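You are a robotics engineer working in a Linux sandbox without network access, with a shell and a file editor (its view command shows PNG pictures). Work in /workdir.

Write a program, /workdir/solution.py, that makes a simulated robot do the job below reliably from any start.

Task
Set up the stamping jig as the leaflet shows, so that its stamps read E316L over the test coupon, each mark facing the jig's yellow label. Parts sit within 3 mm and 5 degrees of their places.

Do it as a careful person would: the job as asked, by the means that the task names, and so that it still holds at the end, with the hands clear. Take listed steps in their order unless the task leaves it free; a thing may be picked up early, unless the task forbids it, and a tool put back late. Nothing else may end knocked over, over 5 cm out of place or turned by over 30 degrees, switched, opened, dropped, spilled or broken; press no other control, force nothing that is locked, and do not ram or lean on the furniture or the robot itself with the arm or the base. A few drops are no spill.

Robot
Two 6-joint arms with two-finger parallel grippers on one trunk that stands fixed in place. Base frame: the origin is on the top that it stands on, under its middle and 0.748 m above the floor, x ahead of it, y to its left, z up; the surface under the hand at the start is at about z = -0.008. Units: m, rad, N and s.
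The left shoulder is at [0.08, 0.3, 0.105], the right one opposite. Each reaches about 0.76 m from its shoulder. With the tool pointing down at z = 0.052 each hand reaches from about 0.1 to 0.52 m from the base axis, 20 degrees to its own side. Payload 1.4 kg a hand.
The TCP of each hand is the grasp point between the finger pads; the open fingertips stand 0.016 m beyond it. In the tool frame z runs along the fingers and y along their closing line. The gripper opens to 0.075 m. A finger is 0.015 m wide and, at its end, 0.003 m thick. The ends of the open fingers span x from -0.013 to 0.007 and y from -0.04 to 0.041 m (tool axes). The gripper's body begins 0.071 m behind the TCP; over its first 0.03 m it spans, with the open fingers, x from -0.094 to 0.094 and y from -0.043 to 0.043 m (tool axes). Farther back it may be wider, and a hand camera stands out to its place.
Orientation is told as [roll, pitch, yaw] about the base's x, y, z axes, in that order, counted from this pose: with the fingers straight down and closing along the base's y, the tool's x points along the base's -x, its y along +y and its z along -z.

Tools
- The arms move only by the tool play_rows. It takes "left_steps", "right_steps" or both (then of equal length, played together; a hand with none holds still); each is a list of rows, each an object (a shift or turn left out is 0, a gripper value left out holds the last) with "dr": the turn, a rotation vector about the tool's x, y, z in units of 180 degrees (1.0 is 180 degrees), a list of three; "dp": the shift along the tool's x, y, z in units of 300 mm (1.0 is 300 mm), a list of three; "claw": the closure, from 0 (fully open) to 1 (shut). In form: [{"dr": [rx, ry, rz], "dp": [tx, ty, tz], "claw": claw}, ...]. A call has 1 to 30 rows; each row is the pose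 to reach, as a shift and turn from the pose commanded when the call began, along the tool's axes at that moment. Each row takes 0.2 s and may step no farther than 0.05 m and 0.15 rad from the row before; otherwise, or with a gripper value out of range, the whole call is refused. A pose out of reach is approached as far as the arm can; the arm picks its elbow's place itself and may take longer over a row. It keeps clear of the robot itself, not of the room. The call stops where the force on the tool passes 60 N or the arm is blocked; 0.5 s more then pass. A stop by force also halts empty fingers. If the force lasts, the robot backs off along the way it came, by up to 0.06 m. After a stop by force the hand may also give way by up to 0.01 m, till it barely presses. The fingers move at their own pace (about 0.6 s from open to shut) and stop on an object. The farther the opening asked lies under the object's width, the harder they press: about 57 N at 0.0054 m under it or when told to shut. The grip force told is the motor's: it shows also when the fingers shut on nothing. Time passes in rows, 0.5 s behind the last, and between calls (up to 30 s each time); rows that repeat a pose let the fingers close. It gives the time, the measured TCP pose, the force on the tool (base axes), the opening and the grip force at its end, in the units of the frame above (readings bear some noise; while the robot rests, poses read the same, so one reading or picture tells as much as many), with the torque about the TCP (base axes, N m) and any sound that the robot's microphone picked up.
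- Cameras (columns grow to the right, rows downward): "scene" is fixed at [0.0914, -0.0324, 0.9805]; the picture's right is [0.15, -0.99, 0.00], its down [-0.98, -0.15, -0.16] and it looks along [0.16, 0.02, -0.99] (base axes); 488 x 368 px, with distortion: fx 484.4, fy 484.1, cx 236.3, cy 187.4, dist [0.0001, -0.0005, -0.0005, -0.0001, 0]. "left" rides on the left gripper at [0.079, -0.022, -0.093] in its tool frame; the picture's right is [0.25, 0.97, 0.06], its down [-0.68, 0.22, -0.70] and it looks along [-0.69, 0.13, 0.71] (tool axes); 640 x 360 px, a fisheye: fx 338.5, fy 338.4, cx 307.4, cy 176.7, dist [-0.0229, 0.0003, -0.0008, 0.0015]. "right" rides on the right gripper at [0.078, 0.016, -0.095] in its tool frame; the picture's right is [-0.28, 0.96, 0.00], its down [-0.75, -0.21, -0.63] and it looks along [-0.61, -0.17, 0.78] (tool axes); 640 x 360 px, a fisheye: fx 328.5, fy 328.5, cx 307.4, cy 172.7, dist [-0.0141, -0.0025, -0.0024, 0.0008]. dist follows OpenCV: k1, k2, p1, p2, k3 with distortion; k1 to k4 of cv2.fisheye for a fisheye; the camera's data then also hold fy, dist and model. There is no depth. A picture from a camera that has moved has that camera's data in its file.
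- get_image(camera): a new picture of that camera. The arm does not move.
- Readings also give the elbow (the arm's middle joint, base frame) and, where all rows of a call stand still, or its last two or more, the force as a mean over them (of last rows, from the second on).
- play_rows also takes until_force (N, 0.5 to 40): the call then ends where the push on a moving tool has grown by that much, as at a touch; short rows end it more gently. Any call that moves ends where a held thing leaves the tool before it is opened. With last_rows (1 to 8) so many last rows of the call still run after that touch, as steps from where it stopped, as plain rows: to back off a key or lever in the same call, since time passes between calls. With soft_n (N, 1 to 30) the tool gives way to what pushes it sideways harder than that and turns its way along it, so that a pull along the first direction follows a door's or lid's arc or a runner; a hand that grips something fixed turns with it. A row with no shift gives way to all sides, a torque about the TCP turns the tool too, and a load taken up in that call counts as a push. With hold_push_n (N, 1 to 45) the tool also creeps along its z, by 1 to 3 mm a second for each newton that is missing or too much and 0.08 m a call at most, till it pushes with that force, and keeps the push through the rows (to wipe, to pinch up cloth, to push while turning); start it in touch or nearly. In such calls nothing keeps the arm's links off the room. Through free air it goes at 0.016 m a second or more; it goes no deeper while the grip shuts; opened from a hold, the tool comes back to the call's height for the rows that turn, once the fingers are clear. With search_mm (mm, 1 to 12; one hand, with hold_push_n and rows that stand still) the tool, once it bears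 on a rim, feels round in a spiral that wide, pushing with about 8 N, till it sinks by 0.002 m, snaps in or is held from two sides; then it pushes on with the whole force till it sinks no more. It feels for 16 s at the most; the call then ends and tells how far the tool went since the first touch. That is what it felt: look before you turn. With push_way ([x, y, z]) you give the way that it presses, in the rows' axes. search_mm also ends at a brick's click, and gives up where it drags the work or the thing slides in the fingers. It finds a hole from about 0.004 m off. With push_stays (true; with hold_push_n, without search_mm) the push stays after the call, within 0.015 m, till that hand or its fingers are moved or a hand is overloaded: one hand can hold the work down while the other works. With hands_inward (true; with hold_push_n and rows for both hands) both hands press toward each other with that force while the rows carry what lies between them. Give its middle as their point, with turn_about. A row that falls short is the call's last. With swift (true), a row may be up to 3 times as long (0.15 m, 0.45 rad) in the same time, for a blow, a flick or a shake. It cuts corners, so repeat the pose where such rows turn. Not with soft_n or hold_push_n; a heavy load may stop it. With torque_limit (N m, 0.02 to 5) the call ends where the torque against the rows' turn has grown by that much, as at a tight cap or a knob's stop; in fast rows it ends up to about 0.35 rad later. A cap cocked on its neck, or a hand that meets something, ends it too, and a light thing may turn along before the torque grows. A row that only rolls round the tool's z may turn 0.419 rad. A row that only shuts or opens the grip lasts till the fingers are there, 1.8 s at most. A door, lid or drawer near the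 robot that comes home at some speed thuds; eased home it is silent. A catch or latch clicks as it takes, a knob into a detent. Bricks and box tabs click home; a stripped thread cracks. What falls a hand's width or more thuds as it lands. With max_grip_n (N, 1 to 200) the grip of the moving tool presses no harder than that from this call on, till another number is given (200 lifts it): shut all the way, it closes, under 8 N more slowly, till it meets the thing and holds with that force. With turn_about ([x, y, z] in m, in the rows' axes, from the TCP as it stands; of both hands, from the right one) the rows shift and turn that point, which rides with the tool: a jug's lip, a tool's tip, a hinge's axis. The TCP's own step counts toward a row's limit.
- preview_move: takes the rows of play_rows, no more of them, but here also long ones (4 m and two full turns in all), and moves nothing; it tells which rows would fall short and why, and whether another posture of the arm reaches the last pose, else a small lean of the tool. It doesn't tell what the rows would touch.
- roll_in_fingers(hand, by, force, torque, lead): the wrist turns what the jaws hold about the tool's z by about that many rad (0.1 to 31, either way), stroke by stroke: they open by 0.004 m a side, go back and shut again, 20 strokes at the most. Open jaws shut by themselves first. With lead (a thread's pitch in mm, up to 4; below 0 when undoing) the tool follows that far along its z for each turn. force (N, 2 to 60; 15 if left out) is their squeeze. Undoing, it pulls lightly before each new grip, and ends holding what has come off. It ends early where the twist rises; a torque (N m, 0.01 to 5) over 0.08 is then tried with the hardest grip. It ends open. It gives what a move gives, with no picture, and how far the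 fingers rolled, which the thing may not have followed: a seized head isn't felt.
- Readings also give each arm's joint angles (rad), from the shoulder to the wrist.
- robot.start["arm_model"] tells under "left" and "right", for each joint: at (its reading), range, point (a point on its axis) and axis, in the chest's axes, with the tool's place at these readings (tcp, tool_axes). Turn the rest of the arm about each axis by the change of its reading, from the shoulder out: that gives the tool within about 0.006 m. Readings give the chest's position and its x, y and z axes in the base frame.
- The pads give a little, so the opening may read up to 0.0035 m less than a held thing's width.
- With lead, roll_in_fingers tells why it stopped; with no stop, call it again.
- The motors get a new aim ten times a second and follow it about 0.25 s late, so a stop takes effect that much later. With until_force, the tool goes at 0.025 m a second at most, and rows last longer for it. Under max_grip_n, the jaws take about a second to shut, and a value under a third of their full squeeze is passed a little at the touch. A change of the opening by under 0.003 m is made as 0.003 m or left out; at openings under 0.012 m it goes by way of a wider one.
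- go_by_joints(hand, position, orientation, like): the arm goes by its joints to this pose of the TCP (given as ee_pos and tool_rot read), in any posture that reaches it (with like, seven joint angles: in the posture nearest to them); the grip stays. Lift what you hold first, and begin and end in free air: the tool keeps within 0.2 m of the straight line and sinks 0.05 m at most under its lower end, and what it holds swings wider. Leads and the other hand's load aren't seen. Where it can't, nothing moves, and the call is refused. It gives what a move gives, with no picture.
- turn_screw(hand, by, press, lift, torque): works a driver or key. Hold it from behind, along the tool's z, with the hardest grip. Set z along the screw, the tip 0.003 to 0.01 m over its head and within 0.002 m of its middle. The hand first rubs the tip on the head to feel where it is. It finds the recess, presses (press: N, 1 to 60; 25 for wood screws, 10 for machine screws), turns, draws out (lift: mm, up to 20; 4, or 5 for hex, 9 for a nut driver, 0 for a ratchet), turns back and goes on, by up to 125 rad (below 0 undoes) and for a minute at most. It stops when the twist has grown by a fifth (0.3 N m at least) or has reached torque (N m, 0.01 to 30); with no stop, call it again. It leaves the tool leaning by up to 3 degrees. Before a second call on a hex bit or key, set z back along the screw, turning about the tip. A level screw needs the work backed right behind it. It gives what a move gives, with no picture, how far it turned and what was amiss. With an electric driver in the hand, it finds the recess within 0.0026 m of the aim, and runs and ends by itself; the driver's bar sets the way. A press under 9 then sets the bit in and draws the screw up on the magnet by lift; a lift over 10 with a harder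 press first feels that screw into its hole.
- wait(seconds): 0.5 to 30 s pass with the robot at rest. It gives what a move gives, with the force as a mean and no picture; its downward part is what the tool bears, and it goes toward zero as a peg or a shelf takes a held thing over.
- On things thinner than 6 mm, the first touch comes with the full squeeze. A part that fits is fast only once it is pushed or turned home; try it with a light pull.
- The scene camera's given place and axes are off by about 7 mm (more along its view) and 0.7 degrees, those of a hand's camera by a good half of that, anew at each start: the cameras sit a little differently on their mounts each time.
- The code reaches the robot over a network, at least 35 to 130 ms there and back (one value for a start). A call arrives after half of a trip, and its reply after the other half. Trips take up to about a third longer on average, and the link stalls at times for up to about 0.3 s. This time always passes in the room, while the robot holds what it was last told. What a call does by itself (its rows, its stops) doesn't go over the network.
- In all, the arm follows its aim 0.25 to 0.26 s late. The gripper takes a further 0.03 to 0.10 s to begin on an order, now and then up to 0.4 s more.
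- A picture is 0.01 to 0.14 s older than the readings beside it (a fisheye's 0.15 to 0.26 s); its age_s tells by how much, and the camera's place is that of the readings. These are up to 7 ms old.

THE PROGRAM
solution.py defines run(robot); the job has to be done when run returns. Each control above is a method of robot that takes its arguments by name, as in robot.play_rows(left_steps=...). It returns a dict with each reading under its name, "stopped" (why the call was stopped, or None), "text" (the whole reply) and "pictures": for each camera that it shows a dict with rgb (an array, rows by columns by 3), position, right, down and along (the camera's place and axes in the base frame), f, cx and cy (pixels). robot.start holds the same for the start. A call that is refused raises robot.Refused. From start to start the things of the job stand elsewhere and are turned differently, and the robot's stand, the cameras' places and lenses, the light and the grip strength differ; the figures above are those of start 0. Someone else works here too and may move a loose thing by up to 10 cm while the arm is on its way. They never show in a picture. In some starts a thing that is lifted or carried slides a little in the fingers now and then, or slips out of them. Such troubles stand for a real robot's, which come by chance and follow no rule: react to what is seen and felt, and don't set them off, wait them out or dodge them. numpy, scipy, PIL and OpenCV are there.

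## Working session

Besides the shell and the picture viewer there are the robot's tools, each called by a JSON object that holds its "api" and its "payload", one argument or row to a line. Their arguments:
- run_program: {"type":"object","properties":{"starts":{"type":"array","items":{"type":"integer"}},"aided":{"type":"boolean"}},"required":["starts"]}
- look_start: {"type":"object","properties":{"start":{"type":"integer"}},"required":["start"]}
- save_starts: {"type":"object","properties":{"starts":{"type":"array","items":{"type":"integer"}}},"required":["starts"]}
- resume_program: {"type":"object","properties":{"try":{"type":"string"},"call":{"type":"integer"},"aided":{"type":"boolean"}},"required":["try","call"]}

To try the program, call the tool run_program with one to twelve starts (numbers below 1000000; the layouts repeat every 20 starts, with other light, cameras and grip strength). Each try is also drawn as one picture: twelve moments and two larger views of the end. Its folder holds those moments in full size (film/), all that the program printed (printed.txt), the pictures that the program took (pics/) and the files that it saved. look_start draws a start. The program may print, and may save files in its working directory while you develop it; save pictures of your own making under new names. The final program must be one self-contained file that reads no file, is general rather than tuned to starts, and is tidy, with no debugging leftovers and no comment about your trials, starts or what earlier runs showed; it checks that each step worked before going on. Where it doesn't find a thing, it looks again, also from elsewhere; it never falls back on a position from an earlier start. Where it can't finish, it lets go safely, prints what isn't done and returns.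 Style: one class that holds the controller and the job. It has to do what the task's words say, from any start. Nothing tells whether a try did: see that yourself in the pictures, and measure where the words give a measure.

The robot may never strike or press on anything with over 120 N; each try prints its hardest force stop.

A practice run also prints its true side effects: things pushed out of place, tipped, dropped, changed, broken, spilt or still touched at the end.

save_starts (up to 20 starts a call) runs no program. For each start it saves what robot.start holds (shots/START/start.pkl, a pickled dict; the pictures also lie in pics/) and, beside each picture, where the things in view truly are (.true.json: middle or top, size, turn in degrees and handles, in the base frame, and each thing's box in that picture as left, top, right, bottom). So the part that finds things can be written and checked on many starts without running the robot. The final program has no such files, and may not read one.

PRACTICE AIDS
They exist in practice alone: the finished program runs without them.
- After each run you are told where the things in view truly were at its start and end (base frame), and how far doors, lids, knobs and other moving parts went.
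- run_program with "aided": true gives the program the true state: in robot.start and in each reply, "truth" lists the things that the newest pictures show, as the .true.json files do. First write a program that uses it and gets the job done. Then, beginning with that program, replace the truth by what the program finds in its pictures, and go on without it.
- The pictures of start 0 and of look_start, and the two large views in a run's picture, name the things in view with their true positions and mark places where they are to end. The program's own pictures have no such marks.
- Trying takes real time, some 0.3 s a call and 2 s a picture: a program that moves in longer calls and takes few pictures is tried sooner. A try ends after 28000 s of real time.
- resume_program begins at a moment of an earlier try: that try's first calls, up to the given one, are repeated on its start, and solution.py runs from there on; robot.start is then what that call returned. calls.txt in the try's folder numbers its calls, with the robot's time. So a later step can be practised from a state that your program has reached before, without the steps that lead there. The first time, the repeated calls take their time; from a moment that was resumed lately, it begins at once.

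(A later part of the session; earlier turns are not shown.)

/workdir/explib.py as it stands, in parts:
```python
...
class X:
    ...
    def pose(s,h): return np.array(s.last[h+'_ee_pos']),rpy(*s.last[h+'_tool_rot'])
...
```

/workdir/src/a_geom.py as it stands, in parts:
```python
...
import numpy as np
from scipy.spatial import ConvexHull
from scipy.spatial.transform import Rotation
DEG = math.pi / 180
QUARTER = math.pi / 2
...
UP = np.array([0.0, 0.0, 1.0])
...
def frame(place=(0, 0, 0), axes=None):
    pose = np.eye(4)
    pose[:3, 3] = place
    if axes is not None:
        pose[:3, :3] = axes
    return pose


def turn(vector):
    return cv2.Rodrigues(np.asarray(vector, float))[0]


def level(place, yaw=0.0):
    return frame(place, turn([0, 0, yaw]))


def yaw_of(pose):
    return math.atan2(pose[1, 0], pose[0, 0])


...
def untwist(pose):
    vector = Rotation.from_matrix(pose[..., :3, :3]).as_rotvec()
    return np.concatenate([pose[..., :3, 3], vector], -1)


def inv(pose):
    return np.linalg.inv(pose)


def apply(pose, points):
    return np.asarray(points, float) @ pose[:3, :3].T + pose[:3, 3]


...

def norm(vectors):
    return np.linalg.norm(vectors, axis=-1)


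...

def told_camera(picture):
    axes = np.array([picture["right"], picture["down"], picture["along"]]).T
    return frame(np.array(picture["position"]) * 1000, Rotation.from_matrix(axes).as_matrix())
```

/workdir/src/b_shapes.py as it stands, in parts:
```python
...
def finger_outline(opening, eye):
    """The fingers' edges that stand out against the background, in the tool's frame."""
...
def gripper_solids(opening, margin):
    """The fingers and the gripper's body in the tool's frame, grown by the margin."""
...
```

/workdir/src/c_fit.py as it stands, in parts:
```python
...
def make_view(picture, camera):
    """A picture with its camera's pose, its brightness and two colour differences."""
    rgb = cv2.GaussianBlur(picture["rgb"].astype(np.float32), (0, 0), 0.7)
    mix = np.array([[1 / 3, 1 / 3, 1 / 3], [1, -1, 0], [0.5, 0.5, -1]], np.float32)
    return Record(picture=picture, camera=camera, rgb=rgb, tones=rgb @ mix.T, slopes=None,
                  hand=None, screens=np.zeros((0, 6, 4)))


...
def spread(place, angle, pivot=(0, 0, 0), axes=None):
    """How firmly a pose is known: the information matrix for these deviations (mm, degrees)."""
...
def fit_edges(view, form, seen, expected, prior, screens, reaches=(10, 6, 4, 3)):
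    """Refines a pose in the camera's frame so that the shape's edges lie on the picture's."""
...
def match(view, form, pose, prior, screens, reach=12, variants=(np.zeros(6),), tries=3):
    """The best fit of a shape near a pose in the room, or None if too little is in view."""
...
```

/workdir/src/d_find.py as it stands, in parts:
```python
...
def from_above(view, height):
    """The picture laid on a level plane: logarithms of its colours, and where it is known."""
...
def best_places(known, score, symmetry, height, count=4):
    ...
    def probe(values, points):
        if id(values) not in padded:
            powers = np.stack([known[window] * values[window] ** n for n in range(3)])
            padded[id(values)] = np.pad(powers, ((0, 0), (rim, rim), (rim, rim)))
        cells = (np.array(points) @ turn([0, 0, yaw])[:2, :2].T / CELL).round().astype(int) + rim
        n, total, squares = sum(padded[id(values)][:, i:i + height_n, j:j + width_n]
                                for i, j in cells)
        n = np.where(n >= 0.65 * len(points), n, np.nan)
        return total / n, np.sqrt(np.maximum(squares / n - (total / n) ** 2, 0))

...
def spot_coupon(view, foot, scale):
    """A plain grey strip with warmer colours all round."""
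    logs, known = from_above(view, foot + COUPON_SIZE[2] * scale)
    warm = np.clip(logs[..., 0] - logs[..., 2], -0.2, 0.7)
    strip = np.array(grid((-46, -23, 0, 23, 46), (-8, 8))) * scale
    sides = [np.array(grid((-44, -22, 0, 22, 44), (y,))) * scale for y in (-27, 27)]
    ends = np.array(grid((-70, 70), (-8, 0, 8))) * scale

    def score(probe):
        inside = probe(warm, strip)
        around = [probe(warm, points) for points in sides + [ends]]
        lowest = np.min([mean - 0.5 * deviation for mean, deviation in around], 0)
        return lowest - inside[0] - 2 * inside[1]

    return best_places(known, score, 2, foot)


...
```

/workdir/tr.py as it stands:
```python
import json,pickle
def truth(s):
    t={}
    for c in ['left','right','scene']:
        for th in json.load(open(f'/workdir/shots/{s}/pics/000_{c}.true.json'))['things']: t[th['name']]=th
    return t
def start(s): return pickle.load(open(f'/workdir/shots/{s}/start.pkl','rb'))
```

View /workdir/tmp/a.png

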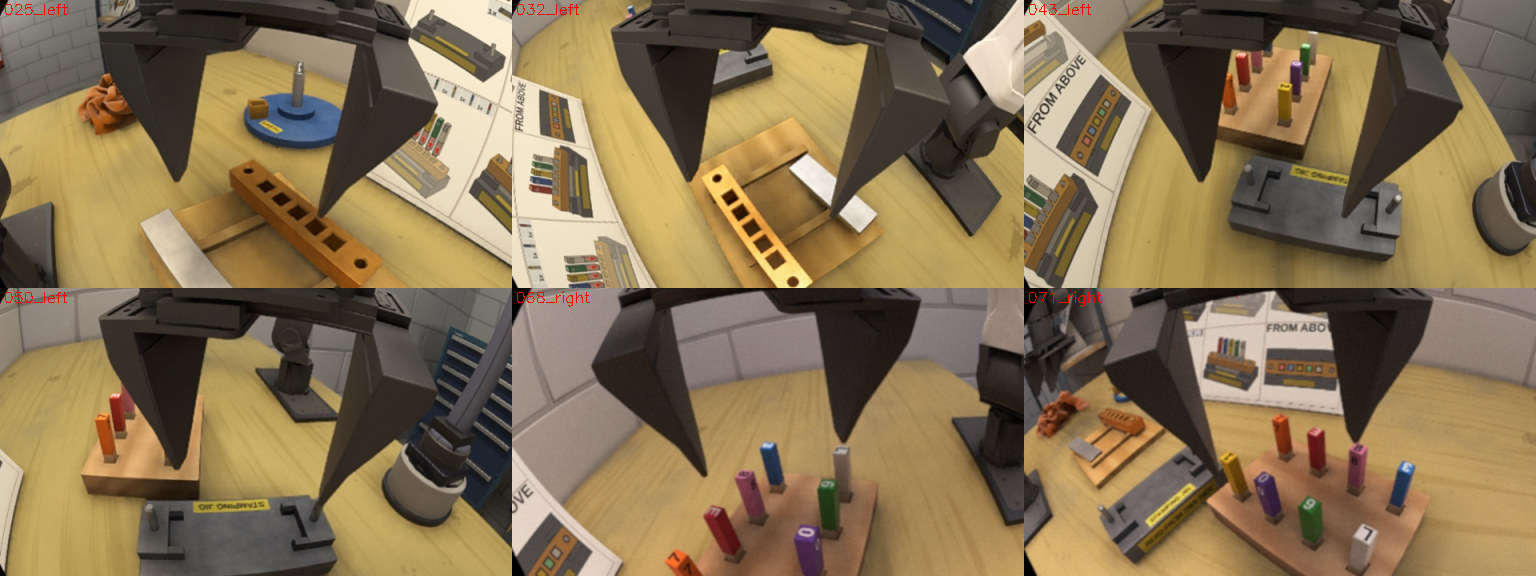

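```bash
cd /workdir && python3 -c "
import pickle,numpy as np
np.set_printoptions(suppress=True,linewidth=200)
for t,c,a,b in pickle.load(open('runs/007_start9/rec.pkl','rb')): print(t,c[0],b.round(0).astype(int))
"; python3 kin.py | sed -n '20,34p'; head -c 1500 runs/007_start9/calls.txt
```

```text
stroke 0.0 [-4 -8 -5 -7 -8 -7]
stroke 0.0 [ -4 -12 -10  -5 -12  -3]
stroke 0.0 [ -4  -6 -11  -2 -10  -3]
stroke 0.0 [ -4 -10  -5  -5 -10  -9]
stroke+ 1.0 [ -4  -3 -11   0  -8  -5]
stroke+ 2.0 [-1 -6 -8 -2 -3 -3]
stroke+ 3.0 [ -3  -1 -10   2  -3  -3]
stroke+ 4.0 [-4 -3 -3  0 -7 -5]
stroke+ 5.0 [-1 -5 -5 -2 -3 -3]
stroke+ 6.0 [ 1  1 -6  3  0 -2]
ramp 7.0 [ 3  1 -3  3  0 -2]
ramp 8.0 [3 1 4 3 0 0]
ramp 9.0 [ 4  1  8  5  0 -2]
ramp 10.0 [6 1 8 5 2 5]
ramp 11.0 [6 1 8 5 2 5]
ramp 12.0 [6 1 9 5 2 5]
ramp 13.0 [11  9  9  9  7  5]
ramp 14.0 [11  9  9  9  7  5]
ramp 15.0 [11  9  9 10  7 11]
ramp 16.0 [11  9 11 10  7 11]
ramp 17.0 [13  9 16 10  7 11]
ramp 18.0 [13  9 16 12  7 11]
ramp 19.0 [13 11 16 12  7 12]
ramp 20.0 [13 11 16 12  7 14]
dither 0.0 [-3  4 -5  2 -1 -3]
dither 0.0 [ -3   9 -10   3  -3  -3]
dither 1.0 [-3  6 -1  0  0 -3]
dither 2.0 [-1  6  1  3  0 -2]
dither 3.0 [ 1  6 -1  3  2  0]
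dither 4.0 [3 9 1 5 2 2]
dither 5.0 [ 3 11  1  3  2  0]
dither2 0.0 [-3  4 -5  2 -1 -5]
dither2 0.0 [-1 11 -5 -4  0  2]
dither2 1.0 [-3  4 -3  0  0  0]
dither2 2.0 [-3  9  1  2 -1 -2]
dither2 3.0 [-1  8  8  2  0  0]
dither2 4.0 [ 3 13  4  3  2  0]
dither2 5.0 [ 1 15  2  7  0  0]
pulse8 5.0 [-1 15  2  5  0  0]
pulse10 5.0 [-1 15  2  5  2  0]
pulse12 5.0 [ 3 15  2 10  7  4]
pulse14 5.0 [ 4 15  4 10  6  7]
pulse16 5.0 [ 4 15  4  9  6 11]
pulse18 5.0 [ 8 15  4 12  9 11]
pulse20 5.0 [ 4 15  4 12  7  9]
pulse22 5.0 [ 6 16  4 14  9  4]
pulse24 5.0 [ 6 18  4 12 11  5]
left [0.979 0.408 1.567 1.232 1.464 0.077] [0.  0.  0.3] [ 0.0004  0.0019 -0.0009  0.0006  0.0004  0.0008]
left [ 1.119  0.281  1.717  1.204  1.45  -1.314] [0.  0.  0.1] [ 0.0003  0.0014 -0.0014  0.0015 -0.0001 -0.001 ]
left [ 0.091 -0.188  2.34   1.124  1.546  0.175] [ 0.1 -0.2  0. ] [ 0.0008 -0.0009  0.0006 -0.0002  0.0011 -0.0007]
right [0.421 0.22  1.531 1.396 1.566 0.571] [-0.1  0.1 -0.2] [-0.001  -0.0004 -0.0005  0.0001 -0.0007 -0.001 ]
right [ 0.616  0.202  1.592  1.358  1.569 -0.784] [0.3 0.3 0.4] [-0.0007  0.0005  0.0011  0.0007 -0.0011 -0.0027]
right [0.646 0.286 1.562 1.304 1.571 0.791] [-0.1  0.5 -0.2] [-0.0022 -0.     -0.0006  0.0014 -0.0016 -0.0023]
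right [0.431 0.36  1.452 1.326 1.574 0.588] [-0.3  0.5 -0.4] [-0.0021 -0.0004 -0.0011  0.0008 -0.0004 -0.0002]
0.02 (np.float64(0.0), np.float64(0.455))
0.04 (np.float64(0.0), np.float64(0.45))
0.06 (np.float64(0.01), np.float64(0.44))
0.08 (np.float64(0.025), np.float64(0.425))
0.1 (np.float64(0.045), np.float64(0.405))
0.12 (np.float64(0.07), np.float64(0.38))
0.14 (np.float64(0.1), np.float64(0.35))
0.16 (np.float64(0.145), np.float64(0.305))
1 1.4 s play_rows
2 3.9 s play_rows
3 6.1 s play_rows
4 8.3 s play_rows
5 10.4 s play_rows
6 12.6 s play_rows
7 14.8 s play_rows
8 16.9 s play_rows
9 19.1 s play_rows
10 21.3 s play_rows
11 23.5 s play_rows
12 25.6 s play_rows
13 26.6 s play_rows
14 27.6 s play_rows
15 28.6 s play_rows
16 29.5 s play_rows
17 30.5 s play_rows
18 31.5 s play_rows
19 32.4 s play_rows
20 33.4 s play_rows
21 34.4 s play_rows
22 35.4 s play_rows
23 36.4 s play_rows
24 37.3 s play_rows
25 38.3 s play_rows
26 39.3 s play_rows
27 43.2 s play_rows
28 47.2 s play_rows
29 51.2 s play_rows
30 55.1 s play_rows
31 59.1 s play_rows
32 63.1 s play_rows
33 67.1 s play_rows
34 72.5 s play_rows
35 77.8 s play_rows
36 83.2 s play_rows
37 88.6 s play_rows
38 93.9 s play_rows
39 99.3 s play_rows
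40 104.7 s play_rows
41 105.8 s play_rows
42 107.0 s play_rows
43 108.2 s play_rows
44 109.4 s play_rows
45 110.5 s play_rows
46 111.7 s play_rows
47 112.9 s play_rows
48 114.0 s play_rows
49 115.2 s play_rows
```

```bash
cd /workdir && timeout 500 python3 errfit.py | grep -v ' off [0-9]'
```

```text
0 left off+sag+lash 16 rms [0.52 0.5  0.44 0.09 0.26 0.21] dq [ 1.   0.2 -1.2 -0.2  3.   1. ] mount [-1.9  7.3 -6.6] [-0.2  0.1  0.2]
      sag deg/Nm [-0.    0.04  0.35  0.24 -0.01 -0.  ] lash [-0.19 -0.03  0.07  0.02 -0.02 -0.06]
0 right off+sag+lash 14 rms [0.45 0.3  0.72 0.15 0.15 0.15] dq [-0.4  0.1 -1.   1.1  1.7  3.8] mount [ 3.  -0.3 -5.7] [-0.4  0.2  0.1]
      sag deg/Nm [ 0.    0.07  0.23  0.33 -0.03  0.  ] lash [-0.24 -0.06 -0.05 -0.06  0.04 -0.07]
2 left off+sag+lash 16 rms [0.66 0.56 0.74 0.4  0.24 0.24] dq [ 1.5 -0.8  2.5 -2.8  1.  -0.6] mount [5.5 0.1 3.8] [-0.3 -0.1 -0.3]
      sag deg/Nm [ 0.    0.05 -0.13  1.29 -0.05 -0.  ] lash [-0.19 -0.03 -0.05  0.07 -0.05 -0.03]
2 right off+sag+lash 14 rms [0.28 0.44 0.21 0.19 0.11 0.06] dq [-0.4 -0.3 -0.9  0.4 -0.4 -4.5] mount [5.1 7.6 8.9] [-0.3  0.2  0.1]
      sag deg/Nm [ 0.    0.11  0.24  0.16  0.01 -0.  ] lash [-0.15 -0.12 -0.05 -0.03 -0.02 -0.07]
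5 left off+sag+lash 14 rms [0.21 0.67 0.23 0.22 0.2  0.18] dq [-0.5 -0.9  0.2 -0.5 -0.5  7.6] mount [ 1.6  2.2 -4.7] [ 0.3  0.1 -0. ]
      sag deg/Nm [0.   0.13 0.2  0.67 0.04 0.  ] lash [-0.18 -0.01  0.03  0.01 -0.04 -0.17]
5 right off+sag+lash 14 rms [0.54 0.26 0.29 0.25 0.16 0.12] dq [ 1.6 -0.7  0.1 -1.6  2.5  0.8] mount [ 4.3 -2.9  1.8] [-0.3 -0.1 -0.3]
      sag deg/Nm [ 0.    0.12  0.12  0.46 -0.01 -0.  ] lash [-0.2  -0.07 -0.08 -0.03 -0.05 -0.15]
9 left off+sag+lash 16 rms [0.31 0.29 0.28 0.29 0.2  0.13] dq [-0.1  1.3 -2.3  0.6  0.9 -3.4] mount [ 1.5  3.  -1.2] [-0.2 -0.  -0. ]
      sag deg/Nm [ 0.   -0.05  0.35  0.23 -0.04  0.  ] lash [-0.21 -0.07 -0.03 -0.06 -0.04 -0.12]
9 right off+sag+lash 14 rms [0.62 0.36 0.25 0.19 0.11 0.2 ] dq [ 0.1  0.3 -0.9  0.5  0.7 -3.3] mount [-4.6 -0.2 -2.7] [-0.7  0.1  0.1]
      sag deg/Nm [-0.    0.06  0.15  0.36  0.1   0.  ] lash [-0.21 -0.09 -0.   -0.05 -0.09 -0.1 ]
```

```bash
cd /workdir && cat > src/f_arm.py <<'EOF'
# ---------------------------------------------------------------- the arms
# Six joints move: base, shoulder, elbow, wrist pitch, wrist yaw and roll.

JOINTS = [0, 1, 3, 4, 5, 6]
SQUARE_POSTURE = np.array([0, 0, QUARTER, QUARTER, QUARTER, 0])
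FRICTION = np.array([4.5, 8.0, 7.0, 5.0, 7.0, 6.0]) / 1000   # how far a joint trails its aim
BACKLASH = np.array([0.2, 0.05, 0.03, 0.02, 0.04, 0.1]) * DEG
LINK_LOADS = np.array([30.6, 18.5, 13.7]) / 1000             # N m for each mm that a link leans
GIVE = np.array([0.07, 0.22, 0.4]) * DEG                     # unmeasured bend for each N m


def link_moves(screws, turns):
    """How each link moves when the joints turn by so much; the turns may be stacked."""
    moves = [np.eye(4)]
    for screw, angle in zip(screws, np.moveaxis(turns, -1, 0)[..., None, None]):
        moves.append(moves[-1] @ (np.eye(4) + np.sin(angle) * screw
                                  + (1 - np.cos(angle)) * screw @ screw))
    return np.array(moves[1:])


def make_arm(start, hand):
    """An arm's model, restated for the posture in which its links are square to each other."""
    model = start["arm_model"][hand]
    at, limits, points, axes = (np.array(model[key])[JOINTS]
                                for key in ("at", "range", "point", "axis"))
    points, axes = points * 1000, axes / norm(axes)[:, None]
    screws = np.zeros((6, 4, 4))
    screws[:, :3, :3] = np.cross(np.eye(3), axes[:, None])
    screws[:, :3, 3] = np.cross(points, axes)
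    moves = told_pose(start["chest position"], start["chest axes"]) @ link_moves(
        screws, SQUARE_POSTURE - at)
    limits[2, 0] = max(limits[2, 0], 0.6)   # never stretch the elbow right out
    return Record(hand=hand, limits=limits, screws=moves @ screws @ inv(moves),
                  points=np.array([apply(*pair) for pair in zip(moves, points)]),
                  signs=np.sign(np.einsum("jab,jb->j", moves[:, :3, :3], axes)),
                  home=moves[-1] @ told_pose(model["tcp"], model["tool_axes"]),
                  offsets=np.zeros(6), angles=at, aim=at, lead=np.zeros(6), droop=np.zeros(6),
                  aim_known=False, mount=None, opening=75.0, load=None, surveyed=False)


def read_tool(arm, angles):
    """The tool's pose as the robot reckons it from these angles."""
    return link_moves(arm.screws, np.asarray(angles) - SQUARE_POSTURE)[-1] @ arm.home


def sag(arm, angles):
    pitches = np.cumsum((angles - SQUARE_POSTURE)[..., 1:4], -1)
    spans = np.diff(arm.points[[1, 2, 3, 5]], axis=0)
    leans = spans[:, 0] * np.cos(pitches) + spans[:, 2] * np.sin(pitches)
    return (leans * LINK_LOADS) @ np.tril(np.ones((3, 3))) * GIVE @ np.eye(6)[1:4]


def true_tool(arm, angles):
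    return read_tool(arm, angles + arm.offsets + sag(arm, angles))


def angles_for(arm, tool):
    """The readings at which the tool truly has this pose; past the limits if out of reach."""
    base, shoulder, elbow, wrist, yaw_point, roll_point = arm.points
    crossing = np.r_[roll_point[:2], yaw_point[2]]
    move = tool @ inv(arm.home)
    target = apply(move, crossing) - base
    bearing = math.atan2(target[1], target[0])
    rest = turn([0, 0, -bearing]) @ move[:3, :3]
    pitch, yaw = math.atan2(rest[0, 2], rest[2, 2]), -math.asin(np.clip(rest[1, 2], -1, 1))
    reach = (turn([0, 0, -bearing]) @ target + base - shoulder
             + turn([0, pitch, 0]) @ (wrist - crossing))[::2]
    upper, fore = norm((elbow - shoulder)[::2]), norm((wrist - elbow)[::2])
    bend = math.acos(np.clip((reach @ reach - upper ** 2 - fore ** 2) / (2 * upper * fore), -1, 1))
    lift = math.atan2(*reach) - math.atan2(fore * math.sin(bend), upper + fore * math.cos(bend))
    bend -= math.atan2(*(wrist - elbow)[::2])
    turns = [bearing, lift, bend, pitch - lift - bend, yaw, math.atan2(rest[1, 0], rest[1, 1])]
    angles = SQUARE_POSTURE + arm.signs * turns - arm.offsets
    return angles - sag(arm, angles - sag(arm, angles))


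def leeway(arm, angles):
    """How far the nearest joint is from its limit."""
    return np.minimum(angles - arm.limits[:, 0], arm.limits[:, 1] - angles).min()


def calibrate(arms, sightings, table, scale):
    """Sets the arms' joint offsets from sightings of level things; gives table height and scale.

    Sightings with the same key show one thing at one place.
    """
    keys = list(dict.fromkeys(s.key for s in sightings))
    latest = {s.key: [*s.pose[:2, 3], yaw_of(s.pose)] for s in sightings}
    arm_noise = inv(spread(0.6, 0.2))
    groups = []
    for number, arm in enumerate(arms):
        rows = [(s.angles + sag(arm, s.angles), keys.index(s.key), s.seen,
                 np.linalg.cholesky(inv(inv(s.firmness) + arm_noise)))
                for s in sightings if s.arm is arm]
        if rows:
            groups.append((number, arm, *map(np.array, zip(*rows))))

    def misfits(values):
        offsets, (height, size), places = values[:12].reshape(2, 6), values[12:14], values[14:]
        poses = np.array([level((x, y, height), yaw) for x, y, yaw in places.reshape(-1, 3)])
        parts = [offsets / (np.array([1.5, 1.5, 2, 2, 2, 4.5]) * DEG), height / 8, (size - 1) / 0.05]
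        for number, arm, angles, which, seen, weights in groups:
            cameras = read_tool(arm, angles + offsets[number]) @ arm.mount
            errors = untwist(inv(cameras @ sized(seen, size)) @ poses[which])
            errors = np.einsum("na,nab->nb", errors, weights)
            parts.append(errors / (1 + norm(errors)[:, None] ** 2 / 16) ** 0.25)
        return np.concatenate([np.ravel(part) for part in parts])

    start = np.concatenate([arm.offsets for arm in arms] + [[table, scale]] + list(latest.values()))
    values = least_squares(misfits, start, x_scale="jac", ftol=1e-4, max_nfev=25).x
    for arm, offsets in zip(arms, values[:12].reshape(2, 6)):
        arm.offsets = offsets
    return values[12], values[13]


EOF
python3 - <<'EOF'
import re
p='/workdir/src/a_geom.py'; s=open(p).read()
s=s.replace("from scipy.spatial import ConvexHull","from scipy.optimize import least_squares, linear_sum_assignment\nfrom scipy.spatial import ConvexHull")
s=s[:s.index("def told_camera")]+'''def told_pose(metres, axes):
    return frame(np.array(metres) * 1000, Rotation.from_matrix(np.array(axes).T).as_matrix())


def told_camera(picture):
    return told_pose(picture["position"], [picture[key] for key in ("right", "down", "along")])


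'''
s=s.replace('''def norm(vectors):''','''def lifted(pose, height):
    return frame(UP * height) @ pose


def sized(pose, scale):
    """The pose with its shift scaled."""
    return pose * frame([scale] * 3, np.ones((3, 3)))


def norm(vectors):''')
open(p,'w').write(s)
p='/workdir/src/c_fit.py'; s=open(p).read()
s+='''def fit_mount(picture, opening, mount, prior, reach):
    """Fits the fingers' outline to find the camera's pose in the tool's frame."""
    dark = np.minimum(picture["rgb"].max(2), 130)
    view = make_view({**picture, "rgb": np.dstack([dark] * 3)}, mount)
    fingers = finger_outline(opening, mount[:3, 3])
    variants = [np.r_[mount[:3, :3] @ step, 0, 0, 0] * reach / 30
                for step in itertools.product((-5, 0, 5), (-5, 0, 5), (-10, -5, 0, 5, 10))]
    rough = match(view, fingers, np.eye(4), prior, view.screens, 10, variants, tries=8)
    if rough is None:
        return None
    fingers = finger_outline(opening, inv(rough.seen)[:3, 3])
    return fit_edges(make_view(picture, mount), fingers, rough.seen, inv(mount), prior,
                     view.screens, reaches=(4, 3, 2))


'''
open(p,'w').write(s)
EOF
cat > lib.py <<'EOF'
import glob,pickle,time,sys
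_src=''.join(open(f).read() for f in sorted(glob.glob('/workdir/src/*.py')))
open('/workdir/tmp/_all.py','w').write(_src)
exec(compile(_src,'/workdir/tmp/_all.py','exec'))
from tr import truth, start as load_start
np.set_printoptions(suppress=True,linewidth=200,precision=2)
def tp(t): c=np.array(t['centre'])*1000; return level([c[0],c[1],t['foot_top_z'][0]*1000],t['yaw']*DEG)
EOF
cat > tmount.py <<'EOF'
from lib import *
M={(s,h):T for s,h,T,sc in pickle.load(open('tmp/mounts.pkl','rb'))}
t0=time.time(); E=[];S=[]
for (s,h),T in M.items():
    d=load_start(s); arm=make_arm(d,h); p=d['pictures'][h]
    if s==0:
        q=arm.angles+[.3,.1,.2,-.3,.2,1]; arm.offsets=np.ones(6)*.02
        print(angles_for(arm,true_tool(arm,q))*1000-q*1000,sag(arm,q)/DEG, read_tool(arm,arm.angles)[:3,3],d[h+'_ee_pos'])
    told=inv(read_tool(arm,arm.angles))@told_camera(p)
    f=fit_mount(p,d[h+'_opening']*1000,told,spread((3.5,3.5,6),0.3,told[:3,3],told[:3,:3]),30)
    e=untwist(inv(T)@f.seen); E.append(np.r_[e[:3],e[3:]/DEG]); S.append(f.score)
    if norm(e[:3])>0.8 or f.score<0.4: print(s,h,E[-1],f.score)
print(np.mean(E,0),np.std(E,0),np.min(S),np.mean(S),time.time()-t0)
EOF
python3 tmount.py
```

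```text
[ 0.13  0.14 -0.11  0.05 -0.07  0.15] [ 0.    0.61  1.   -0.01  0.    0.  ] [396.  295.7 127.2] [0.3961, 0.2955, 0.1271]
[-0.14  0.12 -0.14 -0.    0.14 -0.16] [ 0.    0.61  1.   -0.01  0.    0.  ] [ 396.7 -295.8  124.2] [0.3967, -0.2958, 0.1242]
[-0.01  0.01  0.01  0.03 -0.    0.04] [0.04 0.04 0.07 0.05 0.07 0.07] 0.505252778708182 0.6372030488381618 12.109487295150757
```

```bash
cd /workdir && cat > t2.py <<'EOF'
from lib import *
ims=[]
for s,idx in((0,(10,12)),(5,(10,)),(9,(11,))):
  L=pickle.load(open(f'runs/005_start{s}/log.pkl','rb')); arm=make_arm(load_start(s),'left')
  for i in idx:
    e=L[i]; v=make_view(e['pic'],told_camera(e['pic'])); v.hand='left'
    tool=read_tool(arm,np.array(e['read']['left_joint angles'])[JOINTS])
    v.screens=gripper_solids(75,5)@inv(tool)@v.camera
    logs,known=from_above(v,26)
    w=np.s_[30:190,230:400]
    rgb=(np.exp(logs)-10)[w]*known[w][...,None]; warm=(logs[...,0]-logs[...,2])[w]*known[w]
    ims.append(np.vstack([rgb[...,::-1],np.dstack([warm*200]*3)]))
    print([(round(c.score,2),c.pose[:2,3],round(yaw_of(c.pose)/DEG)) for c in spot_coupon(v,16,1.0)],truth(s)['test coupon']['centre'])
cv2.imwrite('tmp/a.png',cv2.resize(np.clip(np.hstack(ims),0,255).astype(np.uint8),None,fx=2,fy=2))
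EOF
python3 t2.py
```

```text
[(np.float32(0.1), array([437.5, 265. ]), 18), (np.float32(0.04), array([465., -60.]), 126), (np.float32(0.04), array([500. , 277.5]), 174), (np.float32(0.03), array([460. , -27.5]), 126)] [0.223, 0.258, 0.014]
[(np.float32(0.14), array([477.5,  35. ]), 114), (np.float32(0.12), array([480.,   5.]), 90), (np.float32(0.04), array([455. , 152.5]), 96), (np.float32(0.03), array([527.5,  -7.5]), 18)] [0.223, 0.258, 0.014]
[(np.float32(0.11), array([197.5, 305. ]), 96), (np.float32(0.01), array([455. , 122.5]), 168), (np.float32(0.01), array([387.5, 445. ]), 54), (np.float32(0.01), array([375., 400.]), 84)] [0.19, 0.285, 0.025]
[(np.float32(0.1), array([215., 190.]), 84), (np.float32(0.08), array([470. , 107.5]), 102), (np.float32(0.05), array([437.5, 215. ]), 96), (np.float32(0.04), array([492.5, 100. ]), 42)] [0.212, 0.181, 0.019]
```

View /workdir/tmp/a.png

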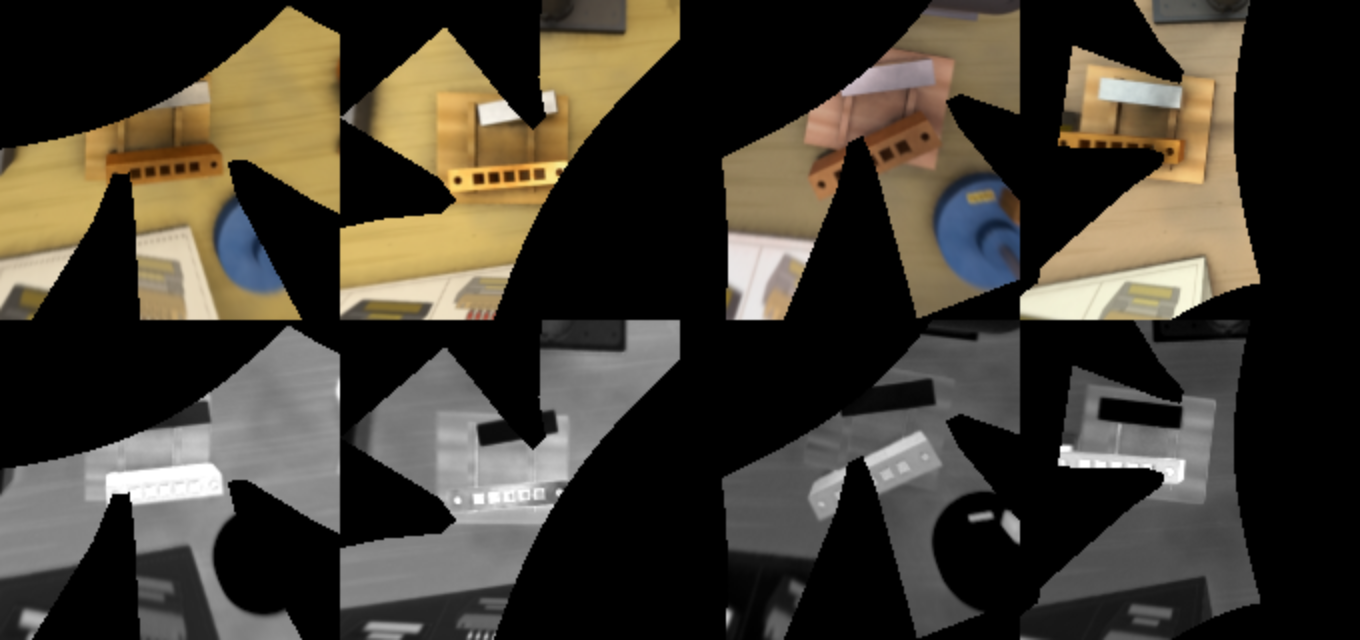

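```bash
cd /workdir && sed -i 's/grid((-46, -23, 0, 23, 46), (-8, 8))/grid((-40, -20, 0, 20, 40), (-6, 6))/; s/n >= 0.65 \* len(points)/n >= 0.5 * len(points)/' src/d_find.py && python3 tfind.py h && cat src/*.py > solution.py && cat >> solution.py <<'EOF'
def run(robot):
    out=open('out.txt','w')
    arm=make_arm(robot.start,'right')
    DOWN=frame(axes=np.diag([-1.,1,-1]))
    def gj(T):
        r=robot.go_by_joints(hand='right',position=list(T[:3,3]/1000),orientation=list(Rotation.from_matrix((T@DOWN)[:3,:3]).as_euler('xyz')))
        return r
    T0=level((220,-400,150),-0.4)@DOWN
    r=gj(T0); print(r['text'],file=out)
    r=gj(T0); print(r['clock'],r['right_ee_pos'],r['right_joint angles'],file=out)
    def row(T):
        s=untwist(inv(T0)@T); return dict(dp=list(s[:3]/300),dr=list(s[3:]/math.pi))
    seen=set()
    def pv(T):
        r=robot.preview_move(right_steps=[row(T)])
        return r
    for z in (30,75,140):
      for yaw in (0,60):
        for rad in (190,160,140,120,100,80):
            T=level((60+rad*math.cos(-.4),-300+rad*math.sin(-.4),z),-.4+yaw*DEG)@DOWN
            r=pv(T); print(z,yaw,rad,round(leeway(arm,angles_for(arm,T)),2),{k:v for k,v in r.items() if k!='pictures'},file=out)
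    for x in (200,160,130,100):
        T=level((x,-10,100),0)@DOWN; r=pv(T); print('mast',x,r['text'],file=out)
    r=robot.play_rows(right_steps=[row(lifted(T0,20*i)) for i in range(1,5)]); print(r['text'],r['stopped'],file=out)
    out.close()
EOF
```

```text
0 g base 0:0.42/0.16 0:0.39/0.08 0:0.39/0.11 0:0.43/0.08 0:0.42/0.03 0:0.38/0.02 0:0.40/0.13 0:0.41/0.11 0:0.39/0.24 0:0.44/0.14 0:0.43/0.14 0:0.44/0.25 0:0.43/0.14 0:0.43/0.26 0:0.42/0.26
0 coupon 0:0.43/0.13 --/0.20 --/0.15 0:0.56/0.15 --/0.15 0:0.53/0.12 0:0.46/0.09
0 de bar 2:0.28/0.40 1:0.44/0.57 0:0.55/0.55 1:0.48/0.54 0:0.58/0.56 0:0.48/0.47 0:0.41/0.20
0  block 0:0.92/0.91 1:0.78/0.81 0:0.79/0.63 0:0.76/0.74 0:0.67/0.56 0:0.74/0.66 1:0.77/0.86 0:0.65/0.62
2 g base 0:0.31/0.21 1:0.26/0.28 0:0.26/0.20 0:0.34/0.29 0:0.29/0.20 0:0.30/0.19 0:0.34/0.16 0:0.34/0.06 0:0.37/0.13 0:0.37/0.21 0:0.39/0.23 0:0.41/0.18 0:0.40/0.07 0:0.37/0.19 0:0.37/0.32
2 coupon 0:0.54/0.26 0:0.48/0.06 0:0.48/0.22 0:0.55/0.19 0:0.42/0.23 0:0.46/0.11 0:0.46/0.14
2 de bar 0:0.47/0.37 0:0.59/0.32 0:0.56/0.46 1:0.32/0.35 0:0.47/0.39 0:0.62/0.55 0:0.49/0.38
2  block 0:0.70/0.48 0:0.70/0.62 0:0.73/0.65 1:0.52/0.71 0:0.71/0.48 0:0.71/0.65 1:0.48/0.70 0:0.71/0.49
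5 g base 0:0.40/0.12 0:0.43/0.17 0:0.43/0.20 0:0.46/0.19 0:0.45/0.29 0:0.45/0.19 0:0.44/0.30 0:0.41/0.11 0:0.40/0.19 0:0.40/0.28 0:0.41/0.28 0:0.41/0.20 0:0.43/0.22 0:0.42/0.36 0:0.42/0.10
5 coupon 0:0.37/0.17 0:0.40/0.16 0:0.39/0.14 0:0.42/0.09 0:0.39/0.16 0:0.39/0.38 0:0.40/0.19
5 de bar 0:0.60/0.04 0:0.61/0.55 0:0.54/0.04 0:0.53/0.07 0:0.60/0.10 0:0.49/0.49 0:0.50/0.49
5  block 1:0.68/0.69 1:0.69/0.71 2:0.75/0.81 0:0.70/0.62 0:0.80/0.73 1:0.66/0.83 0:0.77/0.72 0:0.68/0.64
9 g base 0:0.37/0.05 0:0.35/0.18 0:0.37/0.06 0:0.39/0.18 0:0.39/0.21 0:0.39/0.20 0:0.37/0.15 0:0.35/0.22 0:0.35/0.19 0:0.47/0.26 0:0.44/0.05 --/0.08 0:0.44/0.24 --/0.36 0:0.45/0.16
9 coupon 0:0.49/0.12 0:0.47/0.14 0:0.59/0.12 0:0.51/0.24 0:0.57/0.16 0:0.49/0.24 0:0.54/0.34
9 de bar 0:0.69/0.65 0:0.68/0.60 0:0.58/0.54 0:0.43/0.41 0:0.57/0.39 0:0.76/0.47 0:0.64/0.55
9  block 0:0.91/0.60 0:0.69/0.43 1:0.66/0.69 0:0.85/0.74 1:0.78/0.81 0:0.84/0.57 0:0.82/0.64 0:0.85/0.73
17.8241446018219
```

{"api": "run_program", "payload": {
  "starts": [0],
  "aided": true
}}

```text
start 0: the program ran to its end; ended at 5 s after 43 calls; force stops 0; side effects: none; picture: runs/008_start0/film.png
truly, at the start (base frame, m): stamping jig base middle [0.247, 0.008, 0.023], turned -7.0 degrees; test coupon middle [0.223, 0.258, 0.014], turned 99.0 degrees; guide bar middle [0.314, 0.25, 0.021], turned -85.0 degrees; green stamp middle [0.277, -0.173, 0.034], turned 81.0 degrees; white stamp middle [0.27, -0.215, 0.034], turned 81.0 degrees; blue stamp middle [0.337, -0.226, 0.034], turned 81.0 degrees; yellow stamp middle [0.291, -0.087, 0.034], turned 81.0 degrees; red stamp middle [0.351, -0.141, 0.034], turned 81.0 degrees; pink stamp middle [0.344, -0.184, 0.034], turned -99.0 degrees;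 turntable base middle [0.45, 0.416, 0.039], turned -112.0 degrees; guide board middle [0.274, 0.234, 0.001], turned -90.0 degrees; stamp block middle [0.314, -0.157, 0.006], turned -99.0 degrees; purple stamp middle [0.284, -0.13, 0.034], turned -99.0 degrees; orange stamp middle [0.358, -0.098, 0.034], turned -99.0 degrees; leaflet middle [0.557, 0.108, 0.125], turned -82.0 degrees; blanket middle [0.227, 0.623, 0.014], its own corners [[0.146, 0.607, -0.005], [0.258, 0.561, -0.007], [0.326, 0.544, -0.007], [0.267, 0.719, -0.007]], 18% lying open
truly, at the end (base frame, m): stamping jig base middle [0.247, 0.008, 0.023], turned -7.0 degrees; test coupon middle [0.223, 0.258, 0.014], turned 99.0 degrees; guide bar middle [0.314, 0.25, 0.021], turned -85.0 degrees; green stamp middle [0.277, -0.173, 0.034], turned 81.0 degrees; white stamp middle [0.27, -0.215, 0.034], turned 81.0 degrees; blue stamp middle [0.337, -0.226, 0.034], turned 81.0 degrees; yellow stamp middle [0.291, -0.087, 0.034], turned 81.0 degrees; red stamp middle [0.351, -0.141, 0.034], turned 81.0 degrees; turntable base middle [0.45, 0.416, 0.039], turned -112.0 degrees; guide board middle [0.274, 0.234, 0.001], turned -90.0 degrees; leaflet middle [0.557, 0.108, 0.125], turned -82.0 degrees; pink stamp middle [0.344, -0.184, 0.034], turned -99.0 degrees; stamp block middle [0.314, -0.157, 0.006], turned -99.0 degrees; purple stamp middle [0.284, -0.13, 0.034], turned -99.0 degrees; orange stamp middle [0.358, -0.098, 0.034], turned -99.0 degrees; blanket middle [0.227, 0.623, 0.014], its own corners [[0.146, 0.607, -0.005], [0.258, 0.561, -0.007], [0.326, 0.544, -0.007], [0.267, 0.719, -0.007]], 18% lying open
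```

```bash
cd /workdir && cut -c1-260 runs/008_start0/out.txt | grep -v '^left_\|^chest'
```

```text
clock: 1.1
right_ee_pos: [0.2227, -0.4013, 0.1502]
right_tool_rot: [-0.005, 0.0, -0.401]
right_contact_force: [1.5, 0.1, 1.1]
right_wrist_torque: [-0.04, 0.0, -0.03]
right_opening: 0.075
right_grasp_force: 0.1
right_joint angles: [-0.525, -0.136, 0.0, 1.852, 1.424, 1.576, -0.124]
right_elbow: [0.046, -0.2921, 0.3672]
1.9 [0.2212, -0.4011, 0.1494] [-0.525, -0.138, 0.0, 1.857, 1.426, 1.576, -0.124]
30 0 190 0.61 {'stopped': None, 'text': 'every row is in reach', 'every row is in reach': '', 'truth': [{'name': 'stamping jig base', 'centre': [0.247, 0.008, 0.023], 'size': [0.154, 0.077, 0.062], 'yaw': -7.0, 'tilt': 0, 'foot_top_z': [-0.008, 0.054]}, {'name
30 0 160 0.59 {'stopped': None, 'text': "right hand would fall short: row 1 (row 1: the arm would meet the robot's body; short by 0.004 m and 0.0 rad; no clear posture reaches the last pose from here; it does with the tool turned by [-0.244, 0.105, 0.0] rad ab
30 0 140 0.57 {'stopped': None, 'text': "right hand would fall short: row 1 (row 1: the arm would meet the robot's body; short by 0.033 m and 0.0 rad; no clear posture reaches the last pose from here; it does with the tool turned by [-0.105, 0.244, 0.0] rad ab
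30 0 120 0.53 {'stopped': None, 'text': "right hand would fall short: row 1 (row 1: the arm would meet the robot's body; short by 0.047 m and 0.0 rad; no clear posture reaches the last pose from here; it does with the tool turned by [-0.489, 0.209, 0.0] rad ab
30 0 100 0.49 {'stopped': None, 'text': "right hand would fall short: row 1 (row 1: the arm would meet the robot's body; short by 0.06 m and 0.0 rad; no clear posture reaches the last pose from here; it does with the tool turned by [-0.192, 0.489, 0.0] rad abo
30 0 80 0.44 {'stopped': None, 'text': "right hand would fall short: row 1 (row 1: the arm would meet the robot's body; short by 0.074 m and 0.0 rad; no clear posture reaches the last pose from here; it does with the tool turned by [-0.192, 0.489, 0.0] rad abo
30 60 190 0.6 {'stopped': None, 'text': 'every row is in reach', 'every row is in reach': '', 'truth': [{'name': 'stamping jig base', 'centre': [0.247, 0.008, 0.023], 'size': [0.154, 0.077, 0.062], 'yaw': -7.0, 'tilt': 0, 'foot_top_z': [-0.008, 0.054]}, {'name
30 60 160 0.57 {'stopped': None, 'text': 'every row is in reach', 'every row is in reach': '', 'truth': [{'name': 'stamping jig base', 'centre': [0.247, 0.008, 0.023], 'size': [0.154, 0.077, 0.062], 'yaw': -7.0, 'tilt': 0, 'foot_top_z': [-0.008, 0.054]}, {'nam
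30 60 140 0.54 {'stopped': None, 'text': 'every row is in reach', 'every row is in reach': '', 'truth': [{'name': 'stamping jig base', 'centre': [0.247, 0.008, 0.023], 'size': [0.154, 0.077, 0.062], 'yaw': -7.0, 'tilt': 0, 'foot_top_z': [-0.008, 0.054]}, {'nam
30 60 120 0.5 {'stopped': None, 'text': 'every row is in reach', 'every row is in reach': '', 'truth': [{'name': 'stamping jig base', 'centre': [0.247, 0.008, 0.023], 'size': [0.154, 0.077, 0.062], 'yaw': -7.0, 'tilt': 0, 'foot_top_z': [-0.008, 0.054]}, {'name
30 60 100 0.45 {'stopped': None, 'text': "right hand would fall short: row 1 (row 1: the arm would meet the robot's body; short by 0.025 m and 0.175 rad; no clear posture reaches the last pose from here; it does with the tool turned by [0.07, 0.524, 0.0] rad a
30 60 80 0.39 {'stopped': None, 'text': "right hand would fall short: row 1 (row 1: the arm would meet the robot's body; short by 0.043 m and 0.279 rad; no clear posture reaches the last pose from here)", 'right hand would fall short': "row 1 (row 1: the arm w
75 0 190 0.41 {'stopped': None, 'text': 'every row is in reach', 'every row is in reach': '', 'truth': [{'name': 'stamping jig base', 'centre': [0.247, 0.008, 0.023], 'size': [0.154, 0.077, 0.062], 'yaw': -7.0, 'tilt': 0, 'foot_top_z': [-0.008, 0.054]}, {'name
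75 0 160 0.39 {'stopped': None, 'text': 'every row is in reach', 'every row is in reach': '', 'truth': [{'name': 'stamping jig base', 'centre': [0.247, 0.008, 0.023], 'size': [0.154, 0.077, 0.062], 'yaw': -7.0, 'tilt': 0, 'foot_top_z': [-0.008, 0.054]}, {'name
75 0 140 0.36 {'stopped': None, 'text': 'every row is in reach', 'every row is in reach': '', 'truth': [{'name': 'stamping jig base', 'centre': [0.247, 0.008, 0.023], 'size': [0.154, 0.077, 0.062], 'yaw': -7.0, 'tilt': 0, 'foot_top_z': [-0.008, 0.054]}, {'name
75 0 120 0.33 {'stopped': None, 'text': "right hand would fall short: row 1 (row 1: the arm would meet the robot's body; short by 0.011 m and 0.0 rad; no clear posture reaches the last pose from here; it does with the tool turned by [-0.244, 0.105, 0.0] rad ab
75 0 100 0.29 {'stopped': None, 'text': "right hand would fall short: row 1 (row 1: the arm would meet the robot's body; short by 0.026 m and 0.0 rad; no clear posture reaches the last pose from here; it does with the tool turned by [-0.105, 0.244, 0.0] rad ab
75 0 80 0.24 {'stopped': None, 'text': "right hand would fall short: row 1 (row 1: the arm would meet the robot's body; short by 0.042 m and 0.0 rad; no clear posture reaches the last pose from here; it does with the tool turned by [-0.489, 0.209, 0.0] rad abo
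75 60 190 0.4 {'stopped': None, 'text': 'every row is in reach', 'every row is in reach': '', 'truth': [{'name': 'stamping jig base', 'centre': [0.247, 0.008, 0.023], 'size': [0.154, 0.077, 0.062], 'yaw': -7.0, 'tilt': 0, 'foot_top_z': [-0.008, 0.054]}, {'name
75 60 160 0.37 {'stopped': None, 'text': 'every row is in reach', 'every row is in reach': '', 'truth': [{'name': 'stamping jig base', 'centre': [0.247, 0.008, 0.023], 'size': [0.154, 0.077, 0.062], 'yaw': -7.0, 'tilt': 0, 'foot_top_z': [-0.008, 0.054]}, {'nam
75 60 140 0.34 {'stopped': None, 'text': 'every row is in reach', 'every row is in reach': '', 'truth': [{'name': 'stamping jig base', 'centre': [0.247, 0.008, 0.023], 'size': [0.154, 0.077, 0.062], 'yaw': -7.0, 'tilt': 0, 'foot_top_z': [-0.008, 0.054]}, {'nam
75 60 120 0.3 {'stopped': None, 'text': 'every row is in reach', 'every row is in reach': '', 'truth': [{'name': 'stamping jig base', 'centre': [0.247, 0.008, 0.023], 'size': [0.154, 0.077, 0.062], 'yaw': -7.0, 'tilt': 0, 'foot_top_z': [-0.008, 0.054]}, {'name
75 60 100 0.25 {'stopped': None, 'text': "right hand would fall short: row 1 (row 1: the arm would meet the robot's body; short by 0.014 m and 0.122 rad; no clear posture reaches the last pose from here; it does with the tool turned by [-0.314, 0.419, 0.0] rad
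75 60 80 0.19 {'stopped': None, 'text': "right hand would fall short: row 1 (row 1: the arm would meet the robot's body; short by 0.03 m and 0.244 rad; no clear posture reaches the last pose from here)", 'right hand would fall short': "row 1 (row 1: the arm wo
140 0 190 0.15 {'stopped': None, 'text': 'every row is in reach', 'every row is in reach': '', 'truth': [{'name': 'stamping jig base', 'centre': [0.247, 0.008, 0.023], 'size': [0.154, 0.077, 0.062], 'yaw': -7.0, 'tilt': 0, 'foot_top_z': [-0.008, 0.054]}, {'nam
140 0 160 0.13 {'stopped': None, 'text': 'every row is in reach', 'every row is in reach': '', 'truth': [{'name': 'stamping jig base', 'centre': [0.247, 0.008, 0.023], 'size': [0.154, 0.077, 0.062], 'yaw': -7.0, 'tilt': 0, 'foot_top_z': [-0.008, 0.054]}, {'nam
140 0 140 0.1 {'stopped': None, 'text': 'every row is in reach', 'every row is in reach': '', 'truth': [{'name': 'stamping jig base', 'centre': [0.247, 0.008, 0.023], 'size': [0.154, 0.077, 0.062], 'yaw': -7.0, 'tilt': 0, 'foot_top_z': [-0.008, 0.054]}, {'name
140 0 120 0.07 {'stopped': None, 'text': 'every row is in reach', 'every row is in reach': '', 'truth': [{'name': 'stamping jig base', 'centre': [0.247, 0.008, 0.023], 'size': [0.154, 0.077, 0.062], 'yaw': -7.0, 'tilt': 0, 'foot_top_z': [-0.008, 0.054]}, {'nam
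140 0 100 0.04 {'stopped': None, 'text': 'every row is in reach', 'every row is in reach': '', 'truth': [{'name': 'stamping jig base', 'centre': [0.247, 0.008, 0.023], 'size': [0.154, 0.077, 0.062], 'yaw': -7.0, 'tilt': 0, 'foot_top_z': [-0.008, 0.054]}, {'nam
140 0 80 -0.01 {'stopped': None, 'text': 'right hand would fall short: row 1 (row 1: joint 4 at its end (1 is at the shoulder); short by 0.005 m and 0.0 rad; no clear posture reaches the last pose from here; it does with the tool turned by [0.105, -0.244, 0.0]
140 60 190 0.14 {'stopped': None, 'text': 'every row is in reach', 'every row is in reach': '', 'truth': [{'name': 'stamping jig base', 'centre': [0.247, 0.008, 0.023], 'size': [0.154, 0.077, 0.062], 'yaw': -7.0, 'tilt': 0, 'foot_top_z': [-0.008, 0.054]}, {'na
140 60 160 0.11 {'stopped': None, 'text': 'every row is in reach', 'every row is in reach': '', 'truth': [{'name': 'stamping jig base', 'centre': [0.247, 0.008, 0.023], 'size': [0.154, 0.077, 0.062], 'yaw': -7.0, 'tilt': 0, 'foot_top_z': [-0.008, 0.054]}, {'na
140 60 140 0.08 {'stopped': None, 'text': 'every row is in reach', 'every row is in reach': '', 'truth': [{'name': 'stamping jig base', 'centre': [0.247, 0.008, 0.023], 'size': [0.154, 0.077, 0.062], 'yaw': -7.0, 'tilt': 0, 'foot_top_z': [-0.008, 0.054]}, {'na
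140 60 120 0.04 {'stopped': None, 'text': 'every row is in reach', 'every row is in reach': '', 'truth': [{'name': 'stamping jig base', 'centre': [0.247, 0.008, 0.023], 'size': [0.154, 0.077, 0.062], 'yaw': -7.0, 'tilt': 0, 'foot_top_z': [-0.008, 0.054]}, {'na
140 60 100 0.0 {'stopped': None, 'text': 'every row is in reach', 'every row is in reach': '', 'truth': [{'name': 'stamping jig base', 'centre': [0.247, 0.008, 0.023], 'size': [0.154, 0.077, 0.062], 'yaw': -7.0, 'tilt': 0, 'foot_top_z': [-0.008, 0.054]}, {'nam
140 60 80 -0.04 {'stopped': None, 'text': 'right hand would fall short: row 1 (row 1: joint 4 at its end (1 is at the shoulder); short by 0.018 m and 0.157 rad; no clear posture reaches the last pose from here)', 'right hand would fall short': 'row 1 (row 1: j
mast 200 every row is in reach
mast 160 every row is in reach
mast 130 every row is in reach
mast 100 every row is in reach
clock: 5.0
right_ee_pos: [0.2188, -0.4, 0.1751]
right_tool_rot: [-0.005, 0.002, -0.402]
right_contact_force: [-0.4, 0.7, -0.1]
right_wrist_torque: [0.0, -0.01, 0.01]
right_opening: 0.075
right_grasp_force: 0.1
right_joint angles: [-0.527, -0.136, 0.0, 1.754, 1.525, 1.576, -0.126]
right_elbow: [0.0459, -0.2921, 0.3671]
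right hand out of reach, approached as far as the arm can: row 2 (row 2: joint 4 at its end (1 is at the shoulder); short by 0.014 m and 0.0 rad)
right joints allow a turn about the tool's z of: [0.873, -0.698]
```

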